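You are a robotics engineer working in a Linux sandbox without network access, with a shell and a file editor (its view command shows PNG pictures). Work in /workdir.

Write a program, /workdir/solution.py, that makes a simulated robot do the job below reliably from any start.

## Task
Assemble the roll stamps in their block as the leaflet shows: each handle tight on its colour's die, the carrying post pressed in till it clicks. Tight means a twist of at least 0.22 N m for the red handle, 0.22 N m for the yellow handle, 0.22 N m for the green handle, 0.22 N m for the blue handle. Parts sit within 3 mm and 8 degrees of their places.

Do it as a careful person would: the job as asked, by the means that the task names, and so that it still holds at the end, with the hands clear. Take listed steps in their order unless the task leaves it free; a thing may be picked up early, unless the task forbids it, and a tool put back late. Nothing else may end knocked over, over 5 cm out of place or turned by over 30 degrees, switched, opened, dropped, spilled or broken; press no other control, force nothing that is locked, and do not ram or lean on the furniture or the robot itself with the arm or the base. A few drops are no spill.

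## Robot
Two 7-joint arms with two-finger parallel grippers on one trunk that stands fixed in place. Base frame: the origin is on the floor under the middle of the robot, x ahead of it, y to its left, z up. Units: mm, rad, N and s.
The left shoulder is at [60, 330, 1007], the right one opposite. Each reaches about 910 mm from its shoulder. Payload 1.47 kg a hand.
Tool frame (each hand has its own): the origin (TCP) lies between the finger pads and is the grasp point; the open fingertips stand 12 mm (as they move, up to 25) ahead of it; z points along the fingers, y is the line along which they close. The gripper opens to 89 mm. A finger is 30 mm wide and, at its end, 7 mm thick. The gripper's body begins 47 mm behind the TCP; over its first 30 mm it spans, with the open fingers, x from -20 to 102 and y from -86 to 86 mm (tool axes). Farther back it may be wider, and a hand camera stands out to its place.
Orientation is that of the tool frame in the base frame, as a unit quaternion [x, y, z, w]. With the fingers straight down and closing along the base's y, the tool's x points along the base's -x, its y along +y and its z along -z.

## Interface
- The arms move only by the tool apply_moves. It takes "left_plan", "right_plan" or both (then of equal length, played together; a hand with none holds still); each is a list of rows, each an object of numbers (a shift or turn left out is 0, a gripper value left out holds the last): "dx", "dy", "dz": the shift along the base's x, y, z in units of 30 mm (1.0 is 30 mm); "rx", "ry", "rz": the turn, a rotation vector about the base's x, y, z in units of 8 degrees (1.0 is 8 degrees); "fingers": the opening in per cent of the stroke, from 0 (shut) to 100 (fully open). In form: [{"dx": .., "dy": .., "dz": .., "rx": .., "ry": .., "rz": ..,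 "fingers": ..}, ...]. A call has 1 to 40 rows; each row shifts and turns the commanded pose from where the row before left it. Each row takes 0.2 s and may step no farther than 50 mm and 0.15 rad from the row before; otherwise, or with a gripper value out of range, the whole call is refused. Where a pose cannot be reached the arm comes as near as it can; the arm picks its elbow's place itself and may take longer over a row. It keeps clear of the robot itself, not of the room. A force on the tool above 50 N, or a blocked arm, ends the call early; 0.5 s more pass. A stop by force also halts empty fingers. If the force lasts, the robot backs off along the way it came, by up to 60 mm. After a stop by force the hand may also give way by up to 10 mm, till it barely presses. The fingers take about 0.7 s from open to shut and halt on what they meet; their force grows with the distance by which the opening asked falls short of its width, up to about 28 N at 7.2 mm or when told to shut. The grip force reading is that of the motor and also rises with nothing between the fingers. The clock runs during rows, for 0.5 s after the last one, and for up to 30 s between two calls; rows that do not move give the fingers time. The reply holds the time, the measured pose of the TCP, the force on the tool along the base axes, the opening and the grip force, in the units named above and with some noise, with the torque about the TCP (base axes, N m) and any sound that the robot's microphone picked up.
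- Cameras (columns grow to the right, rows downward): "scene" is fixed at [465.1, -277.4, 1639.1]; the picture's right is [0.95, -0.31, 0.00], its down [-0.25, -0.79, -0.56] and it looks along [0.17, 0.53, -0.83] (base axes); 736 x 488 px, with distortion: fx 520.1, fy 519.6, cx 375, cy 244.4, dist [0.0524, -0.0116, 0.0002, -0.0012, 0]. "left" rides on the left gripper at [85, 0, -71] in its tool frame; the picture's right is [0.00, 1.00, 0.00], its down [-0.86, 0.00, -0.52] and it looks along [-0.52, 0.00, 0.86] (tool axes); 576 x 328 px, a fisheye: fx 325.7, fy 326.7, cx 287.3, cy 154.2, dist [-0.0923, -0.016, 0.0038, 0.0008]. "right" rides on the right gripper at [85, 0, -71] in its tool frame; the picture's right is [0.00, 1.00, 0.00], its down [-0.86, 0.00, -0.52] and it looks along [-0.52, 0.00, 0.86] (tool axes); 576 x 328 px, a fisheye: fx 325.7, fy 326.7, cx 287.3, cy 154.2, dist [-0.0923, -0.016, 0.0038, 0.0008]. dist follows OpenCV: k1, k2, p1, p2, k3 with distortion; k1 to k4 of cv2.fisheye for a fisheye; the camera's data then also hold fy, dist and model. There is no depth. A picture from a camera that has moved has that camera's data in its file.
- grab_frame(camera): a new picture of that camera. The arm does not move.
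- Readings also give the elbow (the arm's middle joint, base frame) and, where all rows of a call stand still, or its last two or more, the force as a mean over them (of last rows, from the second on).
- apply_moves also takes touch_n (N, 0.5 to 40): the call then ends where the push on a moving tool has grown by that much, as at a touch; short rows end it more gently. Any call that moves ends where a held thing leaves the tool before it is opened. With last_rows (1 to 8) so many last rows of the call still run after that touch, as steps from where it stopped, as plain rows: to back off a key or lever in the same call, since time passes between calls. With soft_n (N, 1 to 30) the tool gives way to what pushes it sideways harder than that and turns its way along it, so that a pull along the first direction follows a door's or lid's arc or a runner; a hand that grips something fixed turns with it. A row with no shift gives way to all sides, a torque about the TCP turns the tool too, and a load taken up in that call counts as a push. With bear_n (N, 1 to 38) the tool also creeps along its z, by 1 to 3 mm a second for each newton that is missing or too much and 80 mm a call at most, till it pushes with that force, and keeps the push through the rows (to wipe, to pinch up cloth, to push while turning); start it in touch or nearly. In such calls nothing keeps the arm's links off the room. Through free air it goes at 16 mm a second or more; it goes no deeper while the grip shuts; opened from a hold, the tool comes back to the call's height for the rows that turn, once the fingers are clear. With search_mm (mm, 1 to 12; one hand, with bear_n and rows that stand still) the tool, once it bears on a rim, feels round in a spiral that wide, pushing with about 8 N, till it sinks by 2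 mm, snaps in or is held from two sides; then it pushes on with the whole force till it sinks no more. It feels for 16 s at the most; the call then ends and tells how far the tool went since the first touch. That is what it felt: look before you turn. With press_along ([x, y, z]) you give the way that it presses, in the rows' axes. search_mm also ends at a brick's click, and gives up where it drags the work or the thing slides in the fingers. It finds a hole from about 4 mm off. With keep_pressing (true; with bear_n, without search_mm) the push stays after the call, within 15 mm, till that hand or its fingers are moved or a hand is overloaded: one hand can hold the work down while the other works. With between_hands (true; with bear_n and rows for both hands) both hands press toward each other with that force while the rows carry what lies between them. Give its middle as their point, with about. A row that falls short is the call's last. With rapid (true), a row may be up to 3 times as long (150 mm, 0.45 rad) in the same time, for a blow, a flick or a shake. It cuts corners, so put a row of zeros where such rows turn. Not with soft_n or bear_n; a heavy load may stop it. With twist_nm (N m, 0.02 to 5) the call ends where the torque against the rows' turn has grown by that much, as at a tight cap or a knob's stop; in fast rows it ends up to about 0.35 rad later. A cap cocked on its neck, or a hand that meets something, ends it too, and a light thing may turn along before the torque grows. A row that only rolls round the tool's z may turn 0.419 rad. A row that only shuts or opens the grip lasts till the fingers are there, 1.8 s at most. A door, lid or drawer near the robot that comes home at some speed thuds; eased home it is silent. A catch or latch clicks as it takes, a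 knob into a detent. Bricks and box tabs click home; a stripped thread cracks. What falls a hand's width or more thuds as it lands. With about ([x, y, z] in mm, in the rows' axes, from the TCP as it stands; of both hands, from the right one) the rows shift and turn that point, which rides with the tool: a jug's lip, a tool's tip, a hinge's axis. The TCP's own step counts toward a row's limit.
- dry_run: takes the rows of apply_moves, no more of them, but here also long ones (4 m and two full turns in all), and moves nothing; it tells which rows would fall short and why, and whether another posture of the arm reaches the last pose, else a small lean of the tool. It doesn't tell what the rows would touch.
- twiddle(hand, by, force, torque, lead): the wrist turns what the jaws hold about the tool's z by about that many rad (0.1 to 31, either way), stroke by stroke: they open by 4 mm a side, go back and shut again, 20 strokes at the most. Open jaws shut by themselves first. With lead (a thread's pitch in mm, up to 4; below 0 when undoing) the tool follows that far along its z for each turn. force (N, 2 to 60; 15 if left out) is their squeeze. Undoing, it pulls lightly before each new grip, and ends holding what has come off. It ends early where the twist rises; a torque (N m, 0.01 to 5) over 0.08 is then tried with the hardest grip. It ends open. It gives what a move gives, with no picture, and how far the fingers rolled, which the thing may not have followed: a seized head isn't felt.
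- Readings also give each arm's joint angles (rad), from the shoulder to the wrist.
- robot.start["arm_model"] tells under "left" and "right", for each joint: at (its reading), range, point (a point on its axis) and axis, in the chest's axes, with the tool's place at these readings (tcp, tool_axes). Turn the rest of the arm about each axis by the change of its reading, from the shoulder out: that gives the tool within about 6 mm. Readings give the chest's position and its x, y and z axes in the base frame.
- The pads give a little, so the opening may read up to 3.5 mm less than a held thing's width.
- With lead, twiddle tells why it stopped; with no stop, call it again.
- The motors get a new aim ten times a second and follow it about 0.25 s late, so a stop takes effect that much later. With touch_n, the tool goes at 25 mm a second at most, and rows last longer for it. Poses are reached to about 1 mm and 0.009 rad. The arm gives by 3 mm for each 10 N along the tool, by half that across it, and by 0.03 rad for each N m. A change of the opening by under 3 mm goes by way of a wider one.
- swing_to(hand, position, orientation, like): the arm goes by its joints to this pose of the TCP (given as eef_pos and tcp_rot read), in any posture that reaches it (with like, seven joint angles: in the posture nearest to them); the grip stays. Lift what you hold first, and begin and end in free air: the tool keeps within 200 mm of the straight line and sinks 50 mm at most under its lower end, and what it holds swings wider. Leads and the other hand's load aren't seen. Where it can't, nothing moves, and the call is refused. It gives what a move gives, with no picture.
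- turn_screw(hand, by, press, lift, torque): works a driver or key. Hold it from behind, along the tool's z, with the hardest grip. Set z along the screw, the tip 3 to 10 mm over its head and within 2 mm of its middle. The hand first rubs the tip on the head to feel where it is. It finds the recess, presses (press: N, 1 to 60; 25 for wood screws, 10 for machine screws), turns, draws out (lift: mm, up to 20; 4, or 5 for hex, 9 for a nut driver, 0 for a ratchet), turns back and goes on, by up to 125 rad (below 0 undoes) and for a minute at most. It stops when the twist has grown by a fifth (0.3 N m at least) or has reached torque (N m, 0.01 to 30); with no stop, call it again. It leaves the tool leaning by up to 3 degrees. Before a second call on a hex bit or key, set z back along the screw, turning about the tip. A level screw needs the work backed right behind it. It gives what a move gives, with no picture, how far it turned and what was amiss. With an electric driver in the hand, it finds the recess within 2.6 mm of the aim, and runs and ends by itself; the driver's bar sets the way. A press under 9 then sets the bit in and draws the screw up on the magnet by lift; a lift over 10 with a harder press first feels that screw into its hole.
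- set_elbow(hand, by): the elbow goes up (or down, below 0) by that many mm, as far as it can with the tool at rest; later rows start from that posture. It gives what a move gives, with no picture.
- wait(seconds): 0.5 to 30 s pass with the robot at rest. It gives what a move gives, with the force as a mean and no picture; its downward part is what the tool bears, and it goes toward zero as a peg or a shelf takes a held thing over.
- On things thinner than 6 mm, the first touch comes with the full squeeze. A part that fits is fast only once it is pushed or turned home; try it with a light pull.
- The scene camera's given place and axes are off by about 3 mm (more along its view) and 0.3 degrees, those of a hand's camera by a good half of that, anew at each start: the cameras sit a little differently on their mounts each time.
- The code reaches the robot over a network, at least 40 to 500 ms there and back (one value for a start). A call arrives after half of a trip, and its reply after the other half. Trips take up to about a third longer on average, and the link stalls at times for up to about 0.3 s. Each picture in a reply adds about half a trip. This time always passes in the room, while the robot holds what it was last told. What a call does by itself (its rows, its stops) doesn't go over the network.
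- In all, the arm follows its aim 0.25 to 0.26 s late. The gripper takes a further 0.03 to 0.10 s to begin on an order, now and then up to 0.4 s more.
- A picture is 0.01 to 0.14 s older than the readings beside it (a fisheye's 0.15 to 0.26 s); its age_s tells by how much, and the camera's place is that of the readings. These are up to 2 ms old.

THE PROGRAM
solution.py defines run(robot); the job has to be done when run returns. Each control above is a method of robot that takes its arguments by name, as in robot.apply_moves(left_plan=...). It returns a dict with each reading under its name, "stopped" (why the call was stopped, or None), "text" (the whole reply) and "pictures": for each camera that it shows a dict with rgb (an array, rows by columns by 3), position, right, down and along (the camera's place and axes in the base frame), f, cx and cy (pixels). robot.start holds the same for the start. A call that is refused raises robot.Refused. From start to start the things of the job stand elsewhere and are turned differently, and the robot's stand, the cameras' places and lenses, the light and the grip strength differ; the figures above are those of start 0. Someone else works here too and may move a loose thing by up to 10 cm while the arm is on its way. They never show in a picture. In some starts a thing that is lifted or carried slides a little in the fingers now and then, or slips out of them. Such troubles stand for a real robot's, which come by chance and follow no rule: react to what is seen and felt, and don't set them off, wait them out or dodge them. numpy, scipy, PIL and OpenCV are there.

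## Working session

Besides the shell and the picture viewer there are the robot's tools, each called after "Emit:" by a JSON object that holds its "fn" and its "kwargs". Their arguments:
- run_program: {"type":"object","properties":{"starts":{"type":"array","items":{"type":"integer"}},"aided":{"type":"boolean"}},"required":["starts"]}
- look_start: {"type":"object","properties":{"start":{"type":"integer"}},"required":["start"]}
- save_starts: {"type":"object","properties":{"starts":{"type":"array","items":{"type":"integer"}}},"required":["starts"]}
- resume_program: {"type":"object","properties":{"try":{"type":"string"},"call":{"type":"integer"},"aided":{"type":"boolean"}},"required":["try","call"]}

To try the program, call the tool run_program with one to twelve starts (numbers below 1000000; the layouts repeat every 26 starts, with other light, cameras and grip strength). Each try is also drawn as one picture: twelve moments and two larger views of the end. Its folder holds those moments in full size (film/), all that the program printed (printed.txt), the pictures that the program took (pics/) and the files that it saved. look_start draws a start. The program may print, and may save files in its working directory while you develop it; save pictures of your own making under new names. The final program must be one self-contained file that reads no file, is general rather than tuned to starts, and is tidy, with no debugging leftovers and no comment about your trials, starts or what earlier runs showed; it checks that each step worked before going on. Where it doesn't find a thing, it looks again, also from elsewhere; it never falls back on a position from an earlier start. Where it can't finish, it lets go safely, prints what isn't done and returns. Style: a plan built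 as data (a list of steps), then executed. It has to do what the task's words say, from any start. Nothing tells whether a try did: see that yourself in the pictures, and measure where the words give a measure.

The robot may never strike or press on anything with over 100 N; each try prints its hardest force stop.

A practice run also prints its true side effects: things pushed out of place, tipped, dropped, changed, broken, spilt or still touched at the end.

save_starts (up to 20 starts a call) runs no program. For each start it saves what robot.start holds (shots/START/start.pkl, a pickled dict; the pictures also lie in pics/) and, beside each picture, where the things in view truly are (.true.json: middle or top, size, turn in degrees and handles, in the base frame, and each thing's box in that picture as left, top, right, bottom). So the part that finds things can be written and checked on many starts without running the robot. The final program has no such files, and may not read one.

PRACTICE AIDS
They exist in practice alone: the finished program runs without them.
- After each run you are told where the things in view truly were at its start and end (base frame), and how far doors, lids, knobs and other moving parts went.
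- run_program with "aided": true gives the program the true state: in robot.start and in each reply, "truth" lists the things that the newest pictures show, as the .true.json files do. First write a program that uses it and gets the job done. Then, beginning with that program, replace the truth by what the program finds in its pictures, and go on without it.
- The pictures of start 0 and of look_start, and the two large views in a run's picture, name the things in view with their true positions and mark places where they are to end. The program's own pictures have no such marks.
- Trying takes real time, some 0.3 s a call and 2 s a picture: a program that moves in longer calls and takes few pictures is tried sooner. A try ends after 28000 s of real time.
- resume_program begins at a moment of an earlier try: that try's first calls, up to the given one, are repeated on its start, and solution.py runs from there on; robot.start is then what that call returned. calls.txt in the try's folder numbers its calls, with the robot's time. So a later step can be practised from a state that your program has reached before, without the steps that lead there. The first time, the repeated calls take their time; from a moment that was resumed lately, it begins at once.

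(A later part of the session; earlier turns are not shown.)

```bash
cd /workdir; cat src/a_shapes.py src/b_vision.py
```

```text
"""Assembles the roll stamps: dies into the block, ferrules, handles, then the carrying post.

Lengths are in mm and angles in degrees. A pose is a 4 x 4 matrix. A part's frame has its
origin in the middle of its foot and z along its axis.
"""
from contextlib import suppress
from dataclasses import dataclass, field
from itertools import combinations, product

import cv2
import numpy as np
from scipy.sparse.csgraph import dijkstra
from scipy.spatial import ConvexHull
from scipy.spatial.transform import Rotation

TABLE, FRONT_EDGE = 740.0, 505.0
X, Y, Z = np.eye(3)


# ---------------------------------------------------------------- poses

def shift(x=0.0, y=0.0, z=0.0):
    pose = np.eye(4)
    pose[:3, 3] = x, y, z
    return pose


def turn(axis, degrees):
    pose = np.eye(4)
    pose[:3, :3] = cv2.Rodrigues(np.radians(degrees) * np.asarray(axis, float))[0]
    return pose


def raised(pose, height):
    return shift(z=height) @ pose


def twisted(pose, twist, centre):
    """The pose after a shift twist[:3] and a turn twist[3:] about the point centre."""
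    return shift(*(centre + twist[:3])) @ turn(twist[3:], 1) @ shift(*-centre) @ pose


def carried(pose, points):
    return points @ pose[:3, :3].T + pose[:3, 3]


def inverse(pose):
    return np.linalg.inv(pose)


def unit(vectors):
    return vectors / (np.linalg.norm(vectors, axis=-1, keepdims=True) + 1e-12)


def angle(a, b):
    return np.degrees(np.arccos(np.clip(unit(a) @ unit(b), -1, 1)))


def heading(vector):
    return np.degrees(np.arctan2(vector[..., 1], vector[..., 0]))


def wrapped(degrees):
    return (degrees + 180) % 360 - 180


def apart(a, b):
    return np.linalg.norm(a[:3, 3] - b[:3, 3])


def span(reach, step):
    """Values from -reach to reach, about step apart, with 0 among them."""
    count = int(np.ceil(reach / step))
    return np.linspace(-reach, reach, 2 * count + 1)


# ---------------------------------------------------------------- shapes

def rings(sides, profile, x=0.0):
    """Corners of regular polygons at each (radius, height), with one side facing -y."""
    a = np.radians(-90 + (np.arange(sides) + 0.5) * 360 / sides)
    return np.array([(x + r * c, r * s, z) for r, z in profile for c, s in zip(np.cos(a), np.sin(a))])


def box(xs, ys, zs):
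    return np.array(list(product(xs, ys, zs)), float)


class Solid:
    """A convex body, with points along its edges and on its faces."""

    def __init__(self, corners, colour=None, spacing=2.5):
        hull = ConvexHull(corners)
        self.corners, self.colour = corners[hull.vertices], colour
        self.planes = np.unique(hull.equations.round(5), axis=0)
        normals, edges, skin = hull.equations[:, :3], [], []
        for i, triangle in enumerate(hull.simplices):
            for k, j in enumerate(hull.neighbors[i]):
                if i < j and normals[i] @ normals[j] < 0.9999:
                    a, b = corners[np.delete(triangle, k)]
                    count = max(1, round(np.linalg.norm(b - a) / spacing))
                    edges += [(a + (b - a) * (m + 0.5) / count, (b - a) / count, normals[i], normals[j])
                              for m in range(count)]
            count = int(np.ceil(np.ptp(corners[triangle], axis=0).max() / spacing))
            skin += [np.array([u, v, count - u - v]) @ corners[triangle] / count
                     for u in range(count + 1) for v in range(count + 1 - u)]
        self.edges = np.array(edges)
        skin = np.vstack([self.corners, skin])
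        self.skin = skin[np.unique(np.round(skin / (2 * spacing)), axis=0, return_index=True)[1]]

    def placed(self, pose):
        return Solid(carried(pose, self.corners), self.colour)

    def hides(self, points, eye):
        room = -(points @ self.planes[:, :3].T + self.planes[:, 3]) - 0.15
        rate = (eye - points) @ self.planes[:, :3].T + 1e-9
        enter = np.where(rate < 0, room / rate, 0).max(axis=1)
        leave = np.where(rate > 0, room / rate, 1).min(axis=1)
        return enter < leave


@dataclass(eq=False)
class Shape:
    solids: list
    symmetry: int = 1           # how many turns about z look alike; 0 for a round part
    marks: list = ()            # flat features on the solids: holes and pockets

    def __post_init__(self):
        self.edges = np.vstack([solid.edges for solid in [*self.solids, *self.marks]])
        self.corners = np.vstack([solid.corners for solid in self.solids])
        self.skin = np.vstack([solid.skin for solid in self.solids])
        self.colour = self.solids[0].colour
        self.middle = np.array([0, 0, self.solids[0].corners[:, 2].mean()])

    def unhidden(self, points, eye):
        return ~np.any([solid.hides(points, eye) for solid in self.solids], axis=0)

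    def outline(self, eye):
        """Points on the edges that show from eye, and the piece of edge that each stands for."""
        points, pieces, left, right = self.edges.transpose(1, 0, 2)
        sight = unit(eye - points)
        left_faces, right_faces = (left * sight).sum(1), (right * sight).sum(1)
        sharp = (left * right).sum(1) < 0.6
        shows = (left_faces * right_faces < 0) | (sharp & (np.minimum(left_faces, right_faces) > 0.15))
        points, pieces = points[shows], pieces[shows]
        free = self.unhidden(points, eye)
        return points[free], pieces[free]


def mark(sides, radius, height, x=0.0, spacing=2.5):
    return Solid(rings(sides, [(radius, height - 0.02), (radius, height + 0.02)], x), spacing=spacing)


COLOURS = ('red', 'yellow', 'green', 'blue')
POCKETS = {'red': (-127.5, 5, 29.0), 'yellow': (-53.2, 4, 31.8),    # place along the block,
           'green': (53.2, 6, 29.0), 'blue': (127.5, 8, 28.2)}      # sides and radius of the die
BLOCK_TOP, POCKET_FLOOR, DIE_TOP, STUD_TOP, STUD_RADIUS, FERRULE_TOP = 32.0, 20.0, 24.0, 43.0, 3.5, 10.0

BLOCK = Shape([Solid(box((-168, 168), (-43, 43), (0, BLOCK_TOP)), 'white', 4)],
              marks=[mark(sides, radius + 0.4, BLOCK_TOP, x) for x, sides, radius in POCKETS.values()]
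              + [mark(4, 8.7, BLOCK_TOP)])
DIES = {colour: Shape([Solid(rings(sides, [(radius, 2.5), (radius, DIE_TOP)]), colour),
                       Solid(rings(sides, [(radius - 2.5, 0), (radius - 2.5, 2.5)])),
                       Solid(rings(12, [(STUD_RADIUS, DIE_TOP), (STUD_RADIUS, STUD_TOP)]))], sides)
        for colour, (_, sides, radius) in POCKETS.items()}
FERRULE = Shape([Solid(rings(32, [(12.5, 0), (12.5, FERRULE_TOP)]), 'yellow')], 0,
                [mark(16, 4.5, 0), mark(16, 4.5, FERRULE_TOP)])
CAP = [(14.2, 36), (17, 42), (17, 52), (15.6, 55.6), (11, 58.3), (4, 60)]
HANDLES = {colour: Shape([Solid(rings(24, CAP), colour), Solid(rings(24, [(13, 0), (13.8, 12), (13.8, 36)]))], 0)
           for colour in COLOURS}
BAR = np.vstack([box((-x, x), (-y, y), (117 - z, 117 + z))
                 for x, y, z in [(8, 24, 4), (5, 27, 4), (5, 24, 7), (7, 26, 6)]])
POST = Shape([Solid(BAR, 'brown'), Solid(box((-6, 6), (-6, 6), (0, 110)), 'yellow')], 2)
STAND = Shape([Solid(box((-28, 28), (-28, 28), (0, 26)))], 4)
STAND_FLOOR = 6.0
LEAFLET = Shape([Solid(np.array([(x + dx, y, z) for x, z in [(0, 1), (135, 265)]
                                 for y in (-210, 210) for dx in (0, 1)], float), 'white', 7)])


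# ---------------------------------------------------------------- vision

UPRIGHT_MOVES = np.eye(6)[[0, 1, 5]]    # what is free for a thing that rests on a level surface
WOOD = np.array([0.8, 0.63, 0.38])


class View:
    """A picture with its camera, its colours and its edges."""

    def __init__(self, picture, camera, blinds, enough):
        """camera is the camera's pose; blinds are (solid, pose) that stand in the way;
        enough is the length of outline (pixels) by which a half hidden thing may be judged."""
        self.camera, self.enough = camera, enough
        self.fisheye = picture['model'] == 'fisheye'
        self.lens = np.array([[picture['f'], 0, picture['cx']], [0, picture['fy'], picture['cy']], [0, 0, 1]])
        self.dist = np.array(picture['dist'], float)
        self.blinds = list(blinds)
        self.known = []     # (solid, pose) of the things in it that need no finding
        self.rgb = cv2.GaussianBlur(np.asarray(picture['rgb'], np.float32), (0, 0), 0.7)
        self.size = np.array(self.rgb.shape[1::-1])
        self.colours = self.classify()
        red, green, blue = np.log(self.rgb + 6).transpose(2, 0, 1)
        self.support = self.edge_support(np.dstack([np.log(self.rgb.mean(2) + 15), 2 * (red - green), green - blue]))

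    @property
    def eye(self):
        return self.camera[:3, 3]

    def classify(self):
        """Masks of the parts' colours, with the picture balanced on the wood of the table."""
        spots = self.project(box(np.arange(480, 1000, 6), np.arange(-300, 600, 6), [TABLE]))
        u, v = spots[self.framed(spots)].astype(int).T
        samples = self.rgb[v, u]
        wood = samples[(samples[:, 0] > 1.1 * samples[:, 1]) & (samples[:, 1] > 1.28 * samples[:, 2])]
        balance = WOOD / np.median(wood, axis=0) if len(wood) > 10 else 1 / 255
        hue, saturation, value = cv2.split(cv2.cvtColor((self.rgb * balance).astype(np.float32), cv2.COLOR_RGB2HSV))
        tinted = (saturation > 0.2) & (value > 0.09)
        return {'red': tinted & ((hue < 17) | (hue > 340)) & (saturation > 0.3),
                'brown': tinted & (hue > 17) & (hue < 29) & (value < 0.62) & (saturation > 0.3),
                'yellow': tinted & (hue > 27) & (hue < 65) & (saturation + 0.03 * (hue - 35) > 0.65),
                'green': tinted & (hue > 70) & (hue < 160),
                'blue': (saturation > 0.1) & (value > 0.09) & (hue > 185) & (hue < 245),
                'white': (saturation < 0.27) & (value > 0.5),
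                'dark': (saturation < 0.35) & (value < 0.47)}

    @staticmethod
    def edge_support(tones):
        """For eight directions, how surely each pixel lies on an edge across that direction."""
        gu, gv = (cv2.Sobel(tones, cv2.CV_32F, *order, scale=1 / 8) for order in ((1, 0), (0, 1)))
        uu, uv, vv = (cv2.GaussianBlur((p * q).sum(2), (0, 0), 0.6) for p, q in ((gu, gu), (gu, gv), (gv, gv)))
        energy = uu + vv
        energy = energy + 0.02 ** 2 + 0.25 * cv2.dilate(energy, np.ones((5, 5)))
        return np.array([1.25 * np.maximum(0, (uu - vv) * np.cos(a) + 2 * uv * np.sin(a)) / energy
                         for a in np.arange(8, dtype=np.float32) * np.float32(np.pi / 4)])

    def project(self, points):
        x, y, z = np.moveaxis((points - self.eye) @ self.camera[:3, :3], -1, 0)
        k = self.dist
        if self.fisheye:
            r = np.hypot(x, y) + 1e-9
            t = np.arctan2(r, z).clip(0, 1.3)
            scale = t * np.polyval([k[3], k[2], k[1], k[0], 1], t * t) / r
            u, v = x * scale, y * scale
        else:
            x, y = (x / np.maximum(z, 1)).clip(-1.5, 1.5), (y / np.maximum(z, 1)).clip(-1.5, 1.5)
            r2 = x * x + y * y
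            scale = np.polyval([k[4], k[1], k[0], 1], r2)
            u = x * scale + 2 * k[2] * x * y + k[3] * (r2 + 2 * x * x)
            v = y * scale + 2 * k[3] * x * y + k[2] * (r2 + 2 * y * y)
        return np.stack([u, v], -1) * self.lens.diagonal()[:2] + self.lens[:2, 2]

    def ground(self, pixel, height):
        """The point at this height that the pixel shows."""
        undistort = cv2.fisheye.undistortPoints if self.fisheye else cv2.undistortPoints
        ray = self.camera[:3, :3] @ np.append(undistort(np.array([[pixel]], float), self.lens, self.dist), 1)
        return self.eye + ray * (height - self.eye[2]) / min(ray[2], -1e-3)

    def framed(self, pixels):
        return np.all((pixels > 4) & (pixels < self.size - 5), axis=-1)

    def sees(self, points):
        seen = self.framed(self.project(points))
        for solid, pose in self.blinds + self.known:
            seen &= ~solid.hides((points - pose[:3, 3]) @ pose[:3, :3], (self.eye - pose[:3, 3]) @ pose[:3, :3])
        return seen

    def pixel_size(self, point):
        return np.linalg.norm(point - self.eye) / self.lens[0, 0]

    def blobs(self, colour):
        """The middle (pixel) and area of each patch of a colour that no known thing accounts for."""
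        mask = cv2.morphologyEx(self.colours[colour].astype(np.uint8), cv2.MORPH_CLOSE, np.ones((3, 3)))
        for solid, pose in self.known:
            if solid.colour == colour:
                hull = cv2.convexHull(np.rint(self.project(carried(pose, solid.corners))).astype(np.int32))
                cv2.polylines(cv2.fillConvexPoly(mask, hull, 0), [hull], True, 0, 5)
        found = []
        for contour in cv2.findContours(mask, cv2.RETR_LIST, cv2.CHAIN_APPROX_SIMPLE)[0]:
            moments = cv2.moments(cv2.convexHull(contour))
            if moments['m00'] > 12 and cv2.contourArea(contour, True) < 0:
                found.append((np.array([moments['m10'], moments['m01']]) / moments['m00'], moments['m00']))
        return found

    def outline(self, shape, pose):
        """The shape's edges in view: points, their normals and lengths in pixels, share in view."""
        points, pieces = shape.outline(carried(inverse(pose), self.eye))
        points, pieces = carried(pose, points), pieces @ pose[:3, :3].T
        seen = self.sees(points)
        points, pieces = points[seen], pieces[seen]
        along = self.project(points + pieces / 2) - self.project(points - pieces / 2)
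        return points, unit(along[:, ::-1] * [1, -1]), np.linalg.norm(along, axis=1), seen.mean()

    def edge_scores(self, shape, pose, offsets):
        """For each shift of the pose, the share of the shape's edges that the picture shows."""
        points, normals, lengths, _ = self.outline(shape, pose)
        every = 1 + len(points) // 150
        points, normals, lengths = points[::every], normals[::every], lengths[::every]
        u, v = np.moveaxis(np.rint(self.project(points + offsets[:, None])).clip(0, self.size - 1).astype(int), -1, 0)
        return self.support[np.rint(heading(normals) / 22.5).astype(int) % 8, v, u] @ lengths / (lengths.sum() + 5)

    def colour_share(self, shape, pose):
        """The share of the shape's coloured faces that has the right colour in the picture."""
        right, eye = [], carried(inverse(pose), self.eye)
        for solid in shape.solids:
            if solid.colour:
                skin, centre = solid.skin[shape.unhidden(solid.skin, eye)], solid.corners.mean(0)
                points = carried(pose, centre + 0.8 * (skin - centre))
                u, v = np.rint(self.project(points[self.sees(points)])).astype(int).T
                right += list(self.colours[solid.colour][v, u])
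        return np.mean(right) if right else 0.0

    def score(self, shape, pose):
        """How well the picture bears out this pose, from 0 to 1."""
        edges = self.edge_scores(shape, pose, np.zeros((1, 3)))[0]
        _, _, lengths, share = self.outline(shape, pose)
        return edges * min(1, self.colour_share(shape, pose) / 0.4) * min(1, max(share / 0.45, lengths.sum() / self.enough))

    def edge_misses(self, shape, pose, blur):
        """For points on the shape's edges: the way to the picture's nearest edge (pixels), the
        weight of that finding, and how the edge moves in the picture for a shift of the point."""
        points, normals, lengths, _ = self.outline(shape, pose)
        if not len(points):
            return points, lengths, lengths, points
        pixels, steps = self.project(points), np.arange(-6, 6.1, 0.5)
        line = (pixels[:, None] + normals[:, None] * steps[:, None]).astype(np.float32)
        profile = cv2.remap(self.rgb, line, None, cv2.INTER_CUBIC, borderMode=cv2.BORDER_REPLICATE)
        slope = np.linalg.norm(profile[:, 2:] - profile[:, :-2], axis=2)
        before, peak, after = slope[:, :-2], slope[:, 1:-1], slope[:, 2:]
        misses = steps[2:-2] + 0.25 * (after - before) / np.maximum(2 * peak - before - after, 1e-6)
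        weights = (peak >= np.maximum(before, after)) * peak ** 2 / (peak ** 2 + 8 ** 2) / (1 + (misses / blur) ** 2) ** 2
        best = np.arange(len(points)), weights.argmax(1)
        rates = np.stack([((self.project(points + 0.1 * axis) - pixels) * normals).sum(1) / 0.1 for axis in (X, Y, Z)], 1)
        return points, misses[best].clip(-6, 6), weights[best] * np.minimum(lengths, 6) / 6, rates


def twist_rates(points, rates, centre):
    return np.hstack([rates, np.cross(points - centre, rates) * np.pi / 180])


def weighted_solution(rates, misses, weights, damping):
    return np.linalg.solve((rates.T * weights) @ rates + np.diag(damping), (rates.T * weights) @ misses)


def refine(views, shape, pose, moves):
    """Pulls the shape's edges onto the pictures' edges, by the twists in moves only."""
    for blur in (3, 2, 1.5, 1, 1, 0.7):
        points, misses, weights, rates = map(np.concatenate, zip(*[view.edge_misses(shape, pose, blur) for view in views]))
        centre = carried(pose, shape.middle)
        step = weighted_solution(twist_rates(points, rates, centre) @ moves.T, misses, weights, [0.05] * len(moves))
        pose = twisted(pose, step @ moves, centre)
    return pose


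def match(view, shape, poses, reach, moves=UPRIGHT_MOVES, step=2.0):
    """The best pose near any of poses, shifted by up to reach along the first two moves."""
    steps = span(reach, step * view.pixel_size(poses[0][:3, 3]))
    offsets = np.array(list(product(steps, steps))) @ moves[:2, :3]
    scores = np.array([view.edge_scores(shape, pose, offsets) for pose in poses])
    results = []
    for index in np.argsort(-scores.max(1))[:2]:
        pose = refine([view], shape, shift(*offsets[scores[index].argmax()]) @ poses[index], moves)
        results.append((view.score(shape, pose), pose))
    return max(results, key=lambda result: result[0])


def calibrate(views, block):
    """Fits the block's pose and the camera's seat on the hand to views from several sides."""
    given, seat = [view.camera for view in views], np.zeros(6)
    stiffness = np.array([0, 0, 0, 0.3, 0.3, 0.3, 30, 30, 30])
    for blur in (3, 3, 2, 2, 1.5, 1, 1, 0.7, 0.7):
        rows = []
        for view in views:
            points, misses, weights, rates = view.edge_misses(BLOCK, block, blur)
            of_camera = -twist_rates(points, rates, view.eye) @ np.kron(np.eye(2), view.camera[:3, :3])
            rows.append((np.hstack([twist_rates(points, rates, block[:3, 3]) @ UPRIGHT_MOVES.T, of_camera]), misses, weights))
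        rows.append((np.eye(9), np.r_[0, 0, 0, -seat], stiffness))
        step = weighted_solution(*map(np.concatenate, zip(*rows)), [0.05] * 9)
        block, seat = twisted(block, step[:3] @ UPRIGHT_MOVES, block[:3, 3]), seat + step[3:]
        mount = twisted(np.eye(4), seat, np.zeros(3))
        for view, camera in zip(views, given):
            view.camera = camera @ mount
    return block, mount


def post_as_seen(view, pose):
    """The pose of the post, swung about its bar so that its foot is where the picture's brass ends."""
    bar, facing = carried(pose, POST.middle), np.sign(carried(inverse(pose), view.eye)[0])
    pitches = span(8, 0.2)
    poses = [twisted(pose, np.r_[0, 0, 0, pitch * pose[:3, 1]], bar) for pitch in pitches]
    feet = view.project(np.array([carried(pose, box([6 * facing], span(3, 1), [0])) for pose in poses])).astype(np.float32)
    cover = cv2.convexHull(view.project(carried(pose, BAR)).astype(np.float32))
    clear = np.array([cv2.pointPolygonTest(cover, foot.mean(0).tolist(), True) < -8 for foot in feet])
    brass = cv2.remap(view.rgb[..., 0] - view.rgb[..., 2], feet, None, cv2.INTER_LINEAR).mean(1)
    steps = abs(brass[4:] - brass[:-4]) * clear[2:-2] / (1 + (pitches[2:-2] / 8) ** 2)
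    return poses[2 + steps.argmax()] if steps.max() > 7 else pose
```

```bash
cd /workdir; cat src/c_hand.py src/e_find.py
```

```text
# ---------------------------------------------------------------- the hand

STROKE = 89.0
PAD_LENGTH, PAD_HALF_WIDTH = 34.0, 15.0
SHOULDERS = {'left': np.array([60, 330, 1007.0]), 'right': np.array([60, -330, 1007.0])}
UPPER_ARM, FOREARM, FOREARM_SKEW = 297.7, 351.2, 12.75
WRIST_BEHIND, WRIST_ASIDE, ARM_RADIUS = 247.0, 76.0, 62.0
LASTING_ERROR = 0.6     # the share of the tool's miss that stays over a short move
EASY_POSTURE = [0, 0.3, 0, 1.6, 0, 1.3, 0]
CAMERA, CAMERA_TILT = np.array([85, 0, -71.0]), 31.0


def pointing(yaw, lean):
    """The tool with its camera towards yaw and its fingers leaning from straight down that way."""
    return turn(Z, yaw) @ turn(Y, -lean) @ turn(X, 180)


def yaw_of(tools):
    return heading(tools[..., :3, 1]) + 90


def fingertip(opening):
    """How far the fingertips stand ahead of the TCP."""
    return np.sqrt(55 ** 2 - (35.47 - (STROKE - opening) / 2) ** 2) - 30.04


def gripper_boxes(*openings):
    """Low and high corners (tool frame) of boxes that hold the hand at all these openings."""
    inner, outer = min(openings) / 2, max(openings) / 2
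    front, back = max(map(fingertip, openings)), min(map(fingertip, openings))
    boxes = [((-31, -53, -150), (31, 53, -47)), ((30, -15, -125), (110, 15, -62)),
             ((-56, -17, -130), (-30, 17, -72)), ((-40, -40, -230), (40, 40, -150))]
    for thickness, near, far in [(7.5, 0, 20), (17, 18, 50), (32, 49, 66), (48, 65, 100)]:
        for low, high in [(inner, outer + thickness), (-outer - thickness, -inner)]:
            boxes.append(((-PAD_HALF_WIDTH, low, back - far), (PAD_HALF_WIDTH, high, front - near)))
    return np.array(boxes, float)


def gripper_points(*openings):
    """Points on the surface of the hand, close together near the fingertips."""
    points = []
    for low, high in gripper_boxes(*openings):
        spacing = 8 if high[2] > -20 else 17
        grid = box(*(np.linspace(a, b, 1 + int(np.ceil((b - a) / spacing))) for a, b in zip(low, high)))
        points.append(grid[(np.isclose(grid, low) | np.isclose(grid, high)).any(1)])
    return np.vstack(points)


def finger_blinds(tool, opening):
    """What the fingers hide from the hand's own camera."""
    return [(Solid(box(*np.transpose([low - 1.2, high + 1.2])), spacing=100), tool)
            for low, high in gripper_boxes(opening)[4:10]]


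def arm_state(side, tools):
    """With the elbow up: the wrist's place, the reach that is left, and how far the tool is bent
    down from the forearm (as a sine). Where it isn't bent down, the wrist would turn over."""
    axis = tools[..., :3, 2]
    back = tools[..., :3, 3] - WRIST_BEHIND * axis - SHOULDERS[side]
    forearm = unit(back)
    for _ in range(3):
        wrist = back - WRIST_ASIDE * unit(forearm - axis * (forearm * axis).sum(-1, keepdims=True))
        length, outward = np.linalg.norm(wrist, axis=-1, keepdims=True), unit(wrist * [1, 1, 0])
        drop = np.arccos(((FOREARM ** 2 + length ** 2 - UPPER_ARM ** 2) / (2 * FOREARM * length)).clip(-1, 1))
        pitch = np.arcsin(wrist[..., 2:] / length) - drop - np.radians(FOREARM_SKEW)
        forearm = outward * np.cos(pitch) + Z * np.sin(pitch)
    bend = (axis * (outward * np.sin(pitch) - Z * np.cos(pitch))).sum(-1)
    return wrist + SHOULDERS[side], UPPER_ARM + FOREARM - length[..., 0], bend


def within_reach(side, tool):
    """The tool, leant outward about its TCP no more than the arm needs to reach it."""
    axis = np.cross(unit((tool[:3, 3] - SHOULDERS[side]) * [1, 1, 0]), Z)
    leant = np.array([twisted(tool, np.r_[0, 0, 0, lean * axis], tool[:3, 3]) for lean in range(21)])
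    spare = arm_state(side, leant)[1]
    return leant[np.argmax(spare >= min(2.5, spare.max()))]


def wrist_turn(side, tools):
    """How far the tool is turned from having its camera straight away from the shoulder."""
    return wrapped(yaw_of(tools) - heading(tools[..., :3, 3] - SHOULDERS[side]))


def forearm_points(side, tools):
    """Points on the underside of the wrist and forearm."""
    wrist = arm_state(side, tools)[0][:, None]
    under = ARM_RADIUS * np.array([-Z, *(0.7 * (side_ - Z) for side_ in (X, -X, Y, -Y))])
    return np.hstack([wrist + share * (SHOULDERS[side] - wrist) + under for share in (0, 0.08, 0.16, 0.24, 0.32)])


def between(side, start, end, step, step_degrees=8.0):
    """Poses from start to end; the wrist turns the way that keeps it off its joint's stop."""
    radial = [heading(tool[:3, 3] - SHOULDERS[side]) for tool in (start, end)]
    yaw = radial[1] + wrist_turn(side, end) - radial[0] - wrist_turn(side, start)
    rest = np.degrees(Rotation.from_matrix((turn(Z, -yaw) @ end)[:3, :3] @ start[:3, :3].T).as_rotvec())
    count = max(1, int(np.ceil(max(apart(start, end) / step, np.hypot(yaw, np.linalg.norm(rest)) / step_degrees))))
    poses = []
    for share in np.arange(1, count + 1) / count:
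        pose = turn(Z, share * yaw) @ turn(rest, share) @ start
        pose[:3, 3] = start[:3, 3] + share * (end[:3, 3] - start[:3, 3])
        poses.append(pose)
    return poses


class Trouble(Exception):
    """Something went otherwise than planned; the step can be tried again."""


class Slip(Trouble):
    """The held part has fallen out of the fingers."""


class Hand:
    """One arm: where it was told to be (aim), where it is (tool) and what it holds."""

    def __init__(self, robot, side):
        self.robot, self.side = robot, side
        self.clicked = False
        self.read(robot.start)
        self.aim = self.tool
        camera = np.eye(4)
        camera[:3] = np.transpose([robot.start['pictures'][side][key] for key in ('right', 'down', 'along', 'position')])
        self.mount = inverse(self.tool) @ camera
        self.part = self.hold = None    # the part in the fingers, and its pose in the tool frame
        self.seeming = None             # the pose in the tool frame that fits its picture best

    def read(self, reply):
        self.reply = reply
        self.tool = shift(*reply[f'{self.side}_eef_pos'])
        self.tool[:3, :3] = Rotation.from_quat(reply[f'{self.side}_tcp_rot']).as_matrix()
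        self.width = reply[f'{self.side}_width']
        self.joints = list(reply[f'{self.side}_joint angles'])
        self.force = np.array(reply[f'{self.side}_contact_force'])
        self.torque = np.array(reply[f'{self.side}_ft_torque'])
        self.clicked |= any(sound in str(reply.get('heard')) for sound in ('snap', 'click'))

    @property
    def turned_over(self):
        return abs(self.joints[4]) > 1.9 or self.joints[5] < 0

    def rows(self, poses, opening=None):
        rows = []
        for last, pose in zip([self.aim, *poses], poses):
            spin = np.degrees(Rotation.from_matrix(pose[:3, :3] @ last[:3, :3].T).as_rotvec())
            values = [*(pose - last)[:3, 3] / 30, *spin / 8]
            rows.append(dict(zip(('dx', 'dy', 'dz', 'rx', 'ry', 'rz'), map(float, values))))
            if opening is not None:
                rows[-1]['fingers'] = float(min(100, 100 * opening / STROKE))
        return {f'{self.side}_plan': rows}

    def follow(self, poses, opening=None, **options):
        """Moves through the poses, one a row. Returns why the move ended early, if it did."""
        for first in range(0, len(poses), 40):
            batch = poses[first:first + 40]
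            self.read(self.robot.apply_moves(**self.rows(batch, opening), **options))
            stopped = self.reply['stopped']
            self.aim = self.tool if stopped else batch[-1]
            if stopped and 'left the tool' in stopped:
                raise Slip('the part slipped out of the fingers')
            if stopped and not options:
                raise Trouble(f'the {self.side} arm was stopped')
            if stopped:
                return stopped
        return None

    def go(self, goal, opening=None, step=30, via=()):
        """Goes through free air to the goal, and once more if it hasn't quite arrived."""
        for corners in ([*via, goal], [goal]):
            legs = [between(self.side, start, end, step) for start, end in zip([self.aim, *corners], corners)]
            self.follow([within_reach(self.side, pose) for leg in [*legs, [goal]] for pose in leg], opening)
            if apart(self.tool, goal) < 3.5:
                return
            self.relax()
        if apart(self.tool, goal) > 5:
            raise Trouble(f'the {self.side} arm fell short')

    def rise(self, height):
        """Goes straight up, as far as the arm's reach allows."""
        poses = [within_reach(self.side, raised(self.aim, step)) for step in np.linspace(0, height, 10)]
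        self.go([self.aim, *(pose for pose in poses if arm_state(self.side, pose)[1] > 1)][-1], step=15)

    def lower(self, goal, touch):
        """Goes slowly down to the goal, or till the tool touches. Returns the height that is left."""
        amends = shift(*LASTING_ERROR * (self.aim - self.tool)[:3, 3])
        self.follow([amends @ pose for pose in between(self.side, self.aim, goal, 2)], touch_n=touch)
        return self.tool[2, 3] - goal[2, 3]

    def bear_down(self, poses, force, **options):
        """Moves through the poses while pushing down."""
        self.follow(poses, bear_n=force, press_along=[0, 0, -1], **options)
        self.relax()

    def set_fingers(self, opening):
        self.follow([self.aim], opening)

    def swing(self, goal, posture=EASY_POSTURE):
        self.read(self.robot.swing_to(hand=self.side, position=goal[:3, 3].tolist(), like=posture,
                                      orientation=Rotation.from_matrix(goal[:3, :3]).as_quat().tolist()))
        self.aim = goal

    def relax(self):
        """Makes the pose that the tool has the one it is told to have."""
        self.swing(self.tool, self.joints)

    def look(self, blinds=(), enough=120):
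        picture = self.robot.grab_frame(camera=self.side)['pictures'][self.side]
        return View(picture, self.tool @ self.mount, [*finger_blinds(self.tool, self.width), *blinds], enough)


# ---------------------------------------------------------------- finding things

DOUBTFUL, LIKELY, SURE, PLAIN = 0.35, 0.5, 0.62, 0.75    # scores of a pose in a picture

# Patches (x from, x to, y from, y to) that are white (1) or not white (-1) around a thing.
BLOCK_PATTERN = ([((-188, 188, -60, 60), -1), ((-168, 168, -43, 43), 1)]
                 + [((x - 20, x + 20, -20, 20), -1) for x, _, _ in POCKETS.values()])
LEAFLET_PATTERN = [((-25, 30, -245, 245), -1), ((0, 60, -210, 210), 1)]


def find_pattern(views, pattern, height, yaws):
    """The pose on the table at which the pattern best fits what is white at this height."""
    cell = 4.0
    xs, ys = np.arange(400, 1250, cell), np.arange(-450, 750, cell)
    points, white, looks = box(xs, ys, [height]), 0, 1e-6
    for view in views:
        seen = view.sees(points)
        u, v = np.rint(view.project(points)).clip(0, view.size - 1).astype(int).T
        white, looks = white + seen * (2.0 * view.colours['white'][v, u] - 1), looks + seen
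    white = (white / looks).reshape(len(xs), len(ys)).astype(np.float32)
    around, best = span(260, cell), (-np.inf, None)
    for yaw in yaws:
        x, y, _ = carried(turn(Z, -yaw), box(around, around, [0])).T
        kernel = np.zeros(len(x), np.float32)
        for (x0, x1, y0, y1), value in pattern:
            kernel[(x > x0) & (x < x1) & (y > y0) & (y < y1)] = value
        fit = cv2.filter2D(white, -1, kernel.reshape(len(around), -1), borderType=cv2.BORDER_CONSTANT)
        i, j = np.unravel_index(fit.argmax(), fit.shape)
        if fit[i, j] > best[0]:
            best = fit[i, j], shift(xs[i], ys[j], TABLE) @ turn(Z, yaw)
    return best[1]


def best_match(views, shape, poses, reach):
    """The score and pose of a large thing, from the view that shows the most of it."""
    view = max(views, key=lambda view: view.outline(shape, poses[0])[2].sum())
    return match(view, shape, [pose @ turn(Z, yaw) for pose in poses for yaw in span(3, 1)], reach)


def match_blob(view, part, pixel, area, floor, rest):
    """The score and pose of the part, if it made this patch of colour while resting that way."""
    x, y, _ = point = view.ground(pixel, carried(part.resting(0, 0, floor, rest), part.shape.middle)[2])
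    if not within_work_area(point):
        return 0, None
    yaws = np.arange(0, 360 / (part.shape.symmetry or 360), 8) if rest[2, 2] == 1 else np.arange(0, 360, 12)
    poses = [part.resting(x, y, floor, turn(Z, yaw) @ rest) for yaw in yaws]
    outline = view.project(carried(poses[0], part.shape.solids[0].corners)).astype(np.float32)
    if not 0.25 < area / (cv2.contourArea(cv2.convexHull(outline)) + 1) < 1.9:
        return 0, None
    return match(view, part.shape, poses, 7)


def sightings(view, kinds, block):
    """(score, shape, pose, eye) for each way in which one of these parts explains a patch of colour."""
    found = []
    for colour in {part.shape.colour for part in kinds}:
        for pixel, area in view.blobs(colour):
            floors = [TABLE]
            if np.all(abs(carried(inverse(block), view.ground(pixel, TABLE + BLOCK_TOP + 12))[:2]) < (178, 53)):
                floors += [TABLE + BLOCK_TOP]
            best = 0
            for rest, part, floor in product(range(3), kinds, floors):
                if part.shape.colour == colour and rest < len(part.rests) and not (rest and best > PLAIN):
                    score, pose = match_blob(view, part, pixel, area, floor, part.rests[rest])
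                    best = max(best, score)
                    if score > LIKELY:
                        found.append((score - 0.04 * bool(rest), part.shape, pose, view.eye))
    return found


def crossings(views, colour):
    """Points where the sight lines to patches of a colour meet, those that most views agree on first."""
    lines = [(view.eye, unit(view.ground(pixel, TABLE) - view.eye)) for view in views for pixel, _ in view.blobs(colour)]
    points = []
    for (a, u), (b, v) in combinations(lines, 2):
        if angle(u, v) > 10 and np.linalg.norm(a - b) > 1:
            s, t = np.linalg.lstsq(np.c_[u, -v], b - a, rcond=None)[0]
            point = (a + s * u + b + t * v) / 2
            if np.linalg.norm(a + s * u - point) < 5 and within_work_area(point):
                points.append(point)
    points, found = np.array(points), []
    while len(points):
        close = np.linalg.norm(points[:, None] - points, axis=2) < 15
        group = close[close.sum(1).argmax()]
        found.append(np.median(points[group], axis=0))
        points = points[~group]
    return found


def agreement(views, shape, pose):
    """How well several views bear out a pose; the better views count for more."""
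    return np.average(sorted(view.score(shape, pose) for view in views), weights=np.arange(len(views)) + 1)


def any_attitudes(views, shape, point):
    """Rough poses, of whatever attitude, for a shape with its middle near the point."""
    rolls, across, around = np.arange(0, 360 / (shape.symmetry or 360), 15), span(6, 1.5), box(*[span(6, 1.5)] * 3)
    poses = [shift(*point) @ turn(Z, yaw) @ turn(Y, tilt) @ turn(Z, roll - yaw) @ shift(*-shape.middle)
             for tilt, roll in product(range(0, 166, 15), rolls)
             for yaw in np.arange(0, 360, 15 / max(np.sin(np.radians(tilt)), 0.04))]
    poses = [pose for pose in poses if carried(pose, shape.corners)[:, 2].min() > TABLE - 9]
    scores = [sum(view.edge_scores(shape, pose, box(across, across, [0]) @ view.camera[:3, :3].T).max()
                  for view in views) for pose in poses]
    return [shift(*around[sum(view.edge_scores(shape, poses[index], around) for view in views).argmax()]) @ poses[index]
            for index in np.argsort(scores)[-8:]]


def best_fit(views, part, near, block):
    """The score and pose of the part in close views from several sides; a level rest is preferred."""
    shape = part.shape
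    level = [block @ part.seat] + [sighting[2] for view in views for sighting in sightings(view, [part], block)]
    level += [raised(pose, STAND_FLOOR) for pose in level if shape is POST and pose[2, 3] == TABLE]
    level = [refine(views, shape, pose, UPRIGHT_MOVES) for pose in level]
    points = sorted(crossings(views, shape.colour), key=lambda point: np.linalg.norm(point - near))[:1]
    free = [refine(views, shape, refine(views, shape, pose, np.eye(6)), np.eye(6))
            for pose in level + [pose for point in points for pose in any_attitudes(views, shape, point)]]
    sunk = [min(0, carried(pose, shape.corners)[:, 2].min() - TABLE) for pose in free]
    free = [refine(views, shape, raised(pose, -depth), UPRIGHT_MOVES) for pose, depth in zip(free, sunk)]
    fits = [(agreement(views, shape, pose) - margin, pose) for poses, margin in [(level, 0), (free, 0.07)] for pose in poses]
    return max(fits, key=lambda fit: fit[0])
```

```bash
cd /workdir; cat src/d_plan.py
```

```text
# ---------------------------------------------------------------- parts, grasps and room to move

HOVER = 60.0        # from this far above its grasp a part is looked at
WORK_AREA = np.array([[470, -340, TABLE], [1020, 640, TABLE + 140]])
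SPARE_OPENING, TIGHT_OPENING = 16.0, 7.0
ANY_LEAN = (*range(-170, -60, 10), *range(-60, 60, 5), *range(60, 181, 10))
SLANTING = tuple(lean for lean in ANY_LEAN if 35 <= abs(lean) <= 140)


@dataclass
class Faces:
    """Two opposite faces by which a part can be held."""
    yaw: float          # the fingers close along the part's y, turned by this
    width: float
    low: float          # the heights between which the pads may bear
    high: float
    offset: float = 0.0
    leans: tuple = ANY_LEAN
    cost: float = 0.0

    @property
    def middle(self):
        return (self.low + self.high) / 2


@dataclass(eq=False)
class Part:
    name: str
    shape: Shape
    faces: list
    seat: np.ndarray    # where it belongs, in the block's frame
    depth: float        # how far it sinks from the mouth of its seat
    guided: float       # from this far above its seat it finds the rest of the way by itself
    rests: list         # the ways it can lie on a table, upright first
    easy_lean: float    # up to this lean of the fingers it can be well seen and guided
    tip: float = 0.0    # set down with this tilt, it tips onto its foot by itself
    pose: np.ndarray = None
    sure: bool = False
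    seated: bool = False
    last_seen: np.ndarray = None
    barred: set = field(default_factory=set)    # grasps that didn't work from where it lies

    @property
    def middle(self):
        return carried(self.pose, self.shape.middle)

    @property
    def upright(self):
        return self.pose[2, 2] > 0.95

    def lose(self):
        """Keeps no more of its pose than a place to look at first."""
        if self.pose is not None:
            self.last_seen, self.pose, self.sure = self.middle, None, False

    def resting(self, x, y, floor, attitude=np.eye(4)):
        """Its pose with this attitude, its middle at x, y and its lowest point on the floor."""
        middle, corners = carried(attitude, self.shape.middle), carried(attitude, self.shape.corners)
        return shift(x - middle[0], y - middle[1], floor - corners[:, 2].min()) @ attitude

    def alike(self):
        """The turns about its axis that leave the part looking the same."""
        return np.array([turn(Z, yaw) for yaw in np.arange(0, 360, 360 / (self.shape.symmetry or 24))])

    def aligned(self, pose, like):
        """The same placing as pose, turned about the part's axis to come nearest to like."""
        relative = pose[:3, :3].T @ like[:3, :3]
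        yaw = np.degrees(np.arctan2(relative[1, 0] - relative[0, 1], relative[0, 0] + relative[1, 1]))
        pitch = 360 / self.shape.symmetry if self.shape.symmetry else 1e-6
        return pose @ turn(Z, pitch * round(yaw / pitch))


def make_parts():
    parts, upright = [], np.eye(4)
    for colour, (x, sides, radius) in POCKETS.items():
        flat = radius * np.cos(np.pi / sides)
        far = radius if sides % 2 else flat
        faces = [Faces(yaw, flat + far, low, DIE_TOP, (far - flat) / 2, leans) for yaw in (0, 180)[:1 + sides % 2]
                 for low, leans in [(14.5, range(-30, 31, 5)), (3, ANY_LEAN)]]
        faces += [Faces(yaw, 2 * STUD_RADIUS, DIE_TOP + 3, STUD_TOP, 0, (45, 50), 10) for yaw in range(0, 360 // sides, 12)]
        on_stud = 180 - np.degrees(np.arctan2(STUD_TOP - DIE_TOP, flat - STUD_RADIUS))
        top = POCKET_FLOOR + DIE_TOP
        parts += [Part(f'{colour} die', DIES[colour], faces, shift(x, 0, POCKET_FLOOR), 12, 9,
                       [upright, turn(X, 90), turn(X, on_stud)], 15, 45),
                  Part(f'{colour} ferrule', FERRULE, [Faces(0, 25, 2, FERRULE_TOP)], shift(x, 0, top), 19, 14,
                       [upright, turn(Y, 90)], 20, 55),
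                  Part(f'{colour} handle', HANDLES[colour], [Faces(0, 34, 42, 52)], shift(x, 0, top + 15), 4, 2,
                       [upright, turn(Y, 84)], 15)]
    faces = [Faces(0, 54, 111, 123), Faces(90, 16, 111, 123), Faces(0, 12, 45, 75, 0, SLANTING, 1)]
    return parts + [Part('post', POST, faces, shift(0, 0, POCKET_FLOOR) @ turn(Z, 90), 12, 4, [upright, turn(Y, 89)], 20)]


@dataclass(eq=False)
class Grasp:
    key: tuple          # the yaw and width of the faces, and the lean
    tool: np.ndarray    # the tool's pose in the part's frame
    width: float
    opening: float
    cost: float


def grasp_at(faces, lean, depth, aside=0.0):
    """The tool with the middle of the faces depth behind its tips, aside towards their lower corner."""
    return (shift(0, faces.offset, faces.middle) @ pointing(faces.yaw, lean)
            @ shift(aside * np.sign(lean), 0, depth - fingertip(faces.width)))


def bites(part, faces, lean):
    """(depth, aside) for grasps at this lean: the usual ones, and those that just clear the table."""
    found = set(product((7, 12, 17), (0, 5, 10) if 0 < abs(lean) < 60 else (0,)))
    limits = [(faces.middle - faces.low, abs(lean))]
    if not part.upright:
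        height = (carried(part.pose, faces.middle * Z) - carried(part.pose, part.shape.corners))[:, 2].max()
        limits += [(height - 2.2, abs(lean) - 90)]
    for (reach, slant), aside in product(limits, (0, 5, 10)):
        if abs(slant) <= 60 and (aside == 0 or 0 < abs(slant) < 60):
            corner = (PAD_HALF_WIDTH - aside) * np.sin(np.radians(abs(slant)))
            found.add((min(17, (reach - corner) / np.cos(np.radians(slant))), aside * np.sign(slant)))
    return sorted(found)


def grasps_of(part, spare):
    """The ways to hold a part, with the fingers opening by spare more than its width."""
    grasps = []
    for faces in part.faces:
        opening, line = min(STROKE, faces.width + spare), box([0], [0], np.linspace(faces.low, faces.high, 40))
        hand = gripper_boxes(faces.width + 6, opening) + np.array([[-2], [2]])
        for lean in (lean for lean in faces.leans if abs(lean) <= 60 or not part.upright):
            for depth, aside in bites(part, faces, lean):
                tool = grasp_at(faces, lean, depth, aside)
                x, _, z = carried(inverse(tool), line).T
                behind = fingertip(faces.width) - z
                held = (abs(x) < PAD_HALF_WIDTH) & (behind > 0) & (behind < PAD_LENGTH)
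                overlap, skin = (faces.high - faces.low) * held.mean(), carried(inverse(tool), part.shape.skin)[:, None]
                if overlap > 4.5 and not np.all((skin > hand[:, 0]) & (skin < hand[:, 1]), 2).any():
                    cost = (faces.cost + 0.5 * max(0, 9 - overlap) + 0.008 * aside ** 2 + 0.05 * abs(depth - 14)
                            + (min(abs(lean), 50) / 50) ** 2)
                    grasps.append(Grasp((faces.yaw, faces.width, lean), tool, faces.width, opening, cost))
    return grasps


def within_work_area(point, margin=0):
    low, high = WORK_AREA + margin * np.array([[1, 1, 0], [-1, -1, 0]])
    return np.all((low < point) & (point < high))


class Room:
    """The height of everything on the table, for keeping the hands clear of it."""

    CELL, CORNER, SIZE = 2.0, np.array([300, -500]), (500, 650)

    def __init__(self, solids):
        heights = np.full(self.SIZE, TABLE, np.float32)
        for solid, pose in solids:
            corners = self.cells(carried(pose, solid.corners))
            (i, j), (k, m) = corners.min(0), corners.max(0) + 1
            cells = box(range(i, k), range(j, m), [0])[:, :2] * self.CELL + self.CORNER
            normals = solid.planes[:, :3] @ pose[:3, :3].T
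            rise = normals[:, 2] + 1e-9
            levels = (normals @ pose[:3, 3] - solid.planes[:, 3] - cells @ normals[:, :2].T) / rise
            top, bottom = levels[:, rise > 0].min(1), levels[:, rise < 0].max(1)
            heights[i:k, j:m] = np.maximum(heights[i:k, j:m], np.where(top > bottom, top, 0).reshape(k - i, m - j))
        self.tight, self.easy, self.wide = (
            cv2.dilate(heights, cv2.getStructuringElement(cv2.MORPH_ELLIPSE, (size, size))) for size in (5, 9, 17))
        self.gaps = self.CELL * cv2.distanceTransform((self.tight == TABLE).astype(np.uint8), cv2.DIST_L2, 5).clip(0, 500)

    def cells(self, points):
        return np.rint((points[..., :2] - self.CORNER) / self.CELL).astype(int).clip(0, np.array(self.SIZE) - 1)

    def clearances(self, side, tools, points, *maps):
        """How high above each map the arm and these points of the tool stay, for each pose."""
        points = np.hstack([points @ tools[:, :3, :3].transpose(0, 2, 1) + tools[:, None, :3, 3], forearm_points(side, tools)])
        cells = self.cells(points)
        return [(points[..., 2] - heights[cells[..., 0], cells[..., 1]]).min(1) for heights in maps]

    def costs(self, side, tools, openings, rise=HOVER, least=1.5, slack=0):
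        """How awkward each pose of the tool is; infinite where it is out of reach or hits something."""
        spare, bend = np.minimum(arm_state(side, tools)[1:], arm_state(side, raised(tools, rise))[1:])
        wrist, lean = abs(wrist_turn(side, tools)), np.degrees(np.arccos(-tools[:, 2, 2].clip(-1, 1)))
        roll = abs(tools[:, 2, 1])
        costs = 25 / np.maximum(spare, 1) + (wrist / 120) ** 2 + (lean / 45) ** 2 + 12 * roll + 4 * np.maximum(0, 0.3 - bend)
        costs[(spare < 3 - 3 * slack) | (bend < 0.13 - 0.08 * slack) | (wrist > 160 + 10 * slack)
              | (lean > 80 + 8 * slack) | (roll > 0.55 + 0.1 * slack)] = np.inf
        possible = np.isfinite(costs)
        if possible.any():
            tight, easy = self.clearances(side, tools[possible], gripper_points(*openings), self.tight, self.easy)
            costs[possible] += np.where(tight < least, np.inf, 1.5 * (easy < least) + 0.3 * (tight < least + 1))
        return costs


def options(room, part, pose, grasps):
    """For each hand and grasp: the cost of holding the part at this pose, and the best tool pose."""
    costs, tools = [], []
    for side in SHOULDERS:
        poses = pose @ part.alike() @ np.array([grasp.tool for grasp in grasps])[:, None]
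        table = np.empty(poses.shape[:2])
        for openings in {(grasp.width, grasp.opening) for grasp in grasps}:
            which = np.array([grasp.width == openings[0] for grasp in grasps])
            table[which] = room.costs(side, poses[which].reshape(-1, 4, 4), openings).reshape(which.sum(), -1)
        costs += [table.min(1) + [grasp.cost / 2 for grasp in grasps]]
        tools += [poses[np.arange(len(grasps)), table.argmin(1)]]
    return np.concatenate(costs), np.concatenate(tools)


def free_spots(room, part, count):
    """Places where the part can be put down, and tip over without falling off the table."""
    nearest = FRONT_EDGE + 20 + max(50, part.shape.corners[:, 2].max())
    spots = box(np.arange(nearest, 700, 10), np.arange(-190, 520, 10), [TABLE])
    gap = np.minimum(room.gaps[tuple(room.cells(spots).T)], 75) - 0.02 * abs(spots[:, 0] - 610)
    chosen = []
    for index in np.argsort(-gap):
        if (gap[index] > 36 or not chosen) and all(np.linalg.norm(spots[index] - other) > 70 for other in chosen):
            chosen.append(spots[index])
    return sorted(chosen, key=lambda spot: abs(spot[1] - 0.6 * part.pose[1, 3]))[:count]


@dataclass
class Transfer:
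    side: str
    grasp: Grasp
    pick: np.ndarray        # the tool's pose at the part
    place: np.ndarray       # the part's pose where it is let go
    ending: str             # 'seat', 'rest', or 'tip' where the part then tips onto its foot


def plan_transfer(room, part, seat, seating_side, spare):
    """The first move on the easiest way to the seat, which may lead over rests on the table; or None."""
    grasps = grasps_of(part, spare)
    choices = list(product(SHOULDERS, grasps))
    (first, picks), (last, seats) = (options(room, part, pose, grasps) for pose in (part.pose, seat))
    first[[(side, grasp.key) in part.barred for side, grasp in choices]] = np.inf
    last += [(max(0, abs(grasp.key[2]) - part.easy_lean) / 5) ** 2 if side == seating_side else np.inf
             for side, grasp in choices]
    never = np.full(len(choices), np.inf)
    stops = [(first, never, None, None), (never, last, seats, 'seat')]      # costs to take and to put

    def easiest(bound):
        taking, putting = (np.array([stop[k] for stop in stops]) for k in (0, 1))
        totals, previous = dijkstra((putting[:, None] + taking).min(2) + 4, indices=1, return_predecessors=True)
        if totals[0] < bound:
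            _, costs, tools, ending = stops[previous[0]]
            best = (first + costs).argmin()
            side, grasp = choices[best]
            return Transfer(side, grasp, picks[best], tools[best] @ inverse(grasp.tool), ending)

    if np.isinf(first).all() or easiest(10):
        return easiest(10)
    spots = free_spots(room, part, 5)
    for yaw, spot in product(np.arange(0, 360 / len(part.alike()), 30), spots):
        costs, tools = options(room, part, part.resting(*spot, turn(Z, yaw)), grasps)
        stops.append((costs, costs, tools, 'rest'))
    if part.upright or easiest(22):
        return easiest(np.inf)
    lying = min(part.rests[1:], key=lambda rest: abs(rest[2, 2] - part.pose[2, 2]))
    for (spot, standing), yaw in product(zip(spots[:2], stops[2:4]), range(0, 360, 45)):
        costs, tools = options(room, part, part.resting(*spot, turn(Z, yaw) @ lying), grasps)
        stops.append((costs, costs, tools, 'rest'))
        if part.tip:
            stops.append((standing[0] + 1, *options(room, part, part.resting(*spot, turn(Z, yaw) @ turn(Y, part.tip)), grasps), 'tip'))
    return easiest(np.inf)


def plan_drag(room, part):
    """The hand, and the poses through which its shut fingers draw the part to a handier place; or None."""
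    way = np.full(room.SIZE, 1e4, np.float32)       # how far it is to a free spot, round what stands between
    way[tuple(room.cells(np.array(free_spots(room, part, 9))).T)] = 0
    for _ in range(400):
        way = np.minimum(way, cv2.erode(way, np.ones((3, 3))) + room.CELL * (1 + 100 / (room.gaps + 5) ** 1.2))
    skin, best = carried(part.pose, part.shape.skin), (np.inf, None)
    tops = [skin[(2 * skin[:, 2] - np.linalg.norm((skin - point)[:, :2], axis=1)).argmax()]
            for point in (part.middle, skin.mean(0))]
    for top, bearing, length in product(tops, range(0, 360, 20), (45, 90, 135)):
        steps = np.arange(0, length + 1, 5)[:, None] * turn(Z, bearing)[:3, 0]
        i, j = np.moveaxis(room.cells(skin + steps[:, None]), -1, 0)
        brushed = (room.tight[i, j] > skin[:, 2] + 3).mean(1)
        awkward = 0.1 * way[i[-1], j[-1]].mean() + 60 * (brushed.max() - brushed[0])
        if awkward > best[0] or not within_work_area(top + steps[-1], margin=70):
            continue
        for side, yaw, lean in product(SHOULDERS, range(-60, 61, 20), range(15, 66, 10)):
            tool = pointing(heading(top - SHOULDERS[side]) + yaw, lean) @ shift(PAD_HALF_WIDTH, 0, -fingertip(0))
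            tools = np.array([shift(*top + step) @ tool for step in steps])
            cost = awkward + room.costs(side, tools[::3], [0], rise=25).max()
            best = min(best, (cost, (side, tools)), key=lambda choice: choice[0])
    return best[1]


def longest_turn(room, side, pose, tool, openings):
    """Holding a round part at pose by tool: where the longest clockwise turn starts, and its length."""
    yaws = np.arange(135, -136, -5) - wrist_turn(side, pose @ tool)
    free = np.isfinite(room.costs(side, np.array([pose @ turn(Z, yaw) @ tool for yaw in yaws]), openings, 25, 4))
    runs = [run for run in np.split(yaws, np.flatnonzero(np.diff(free)) + 1)[int(not free[0])::2]]
    run = max(runs, key=len, default=[0])
    return run[0], run[0] - run[-1]


def viewpoints(room, side, target, stations):
    """For each (distances, yaws) within reach: the easiest pose from which the hand's camera sees the target."""
    sight, radial, found = turn(Y, 6 - CAMERA_TILT)[:3, 2], heading(target - SHOULDERS[side]), []
    for distances, yaws in stations:
        for distance in distances:
            tools = np.array([shift(*target) @ pointing(radial + yaw, lean) @ shift(*-(CAMERA + distance * sight))
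                              for yaw, lean in product(yaws, range(-10, 71, 10))])
            costs = room.costs(side, tools, [STROKE], rise=20, least=25) + (1 + tools[:, 2, 2])
            if np.isfinite(costs.min()):
                found.append(tools[costs.argmin()])
                break
    return found
```

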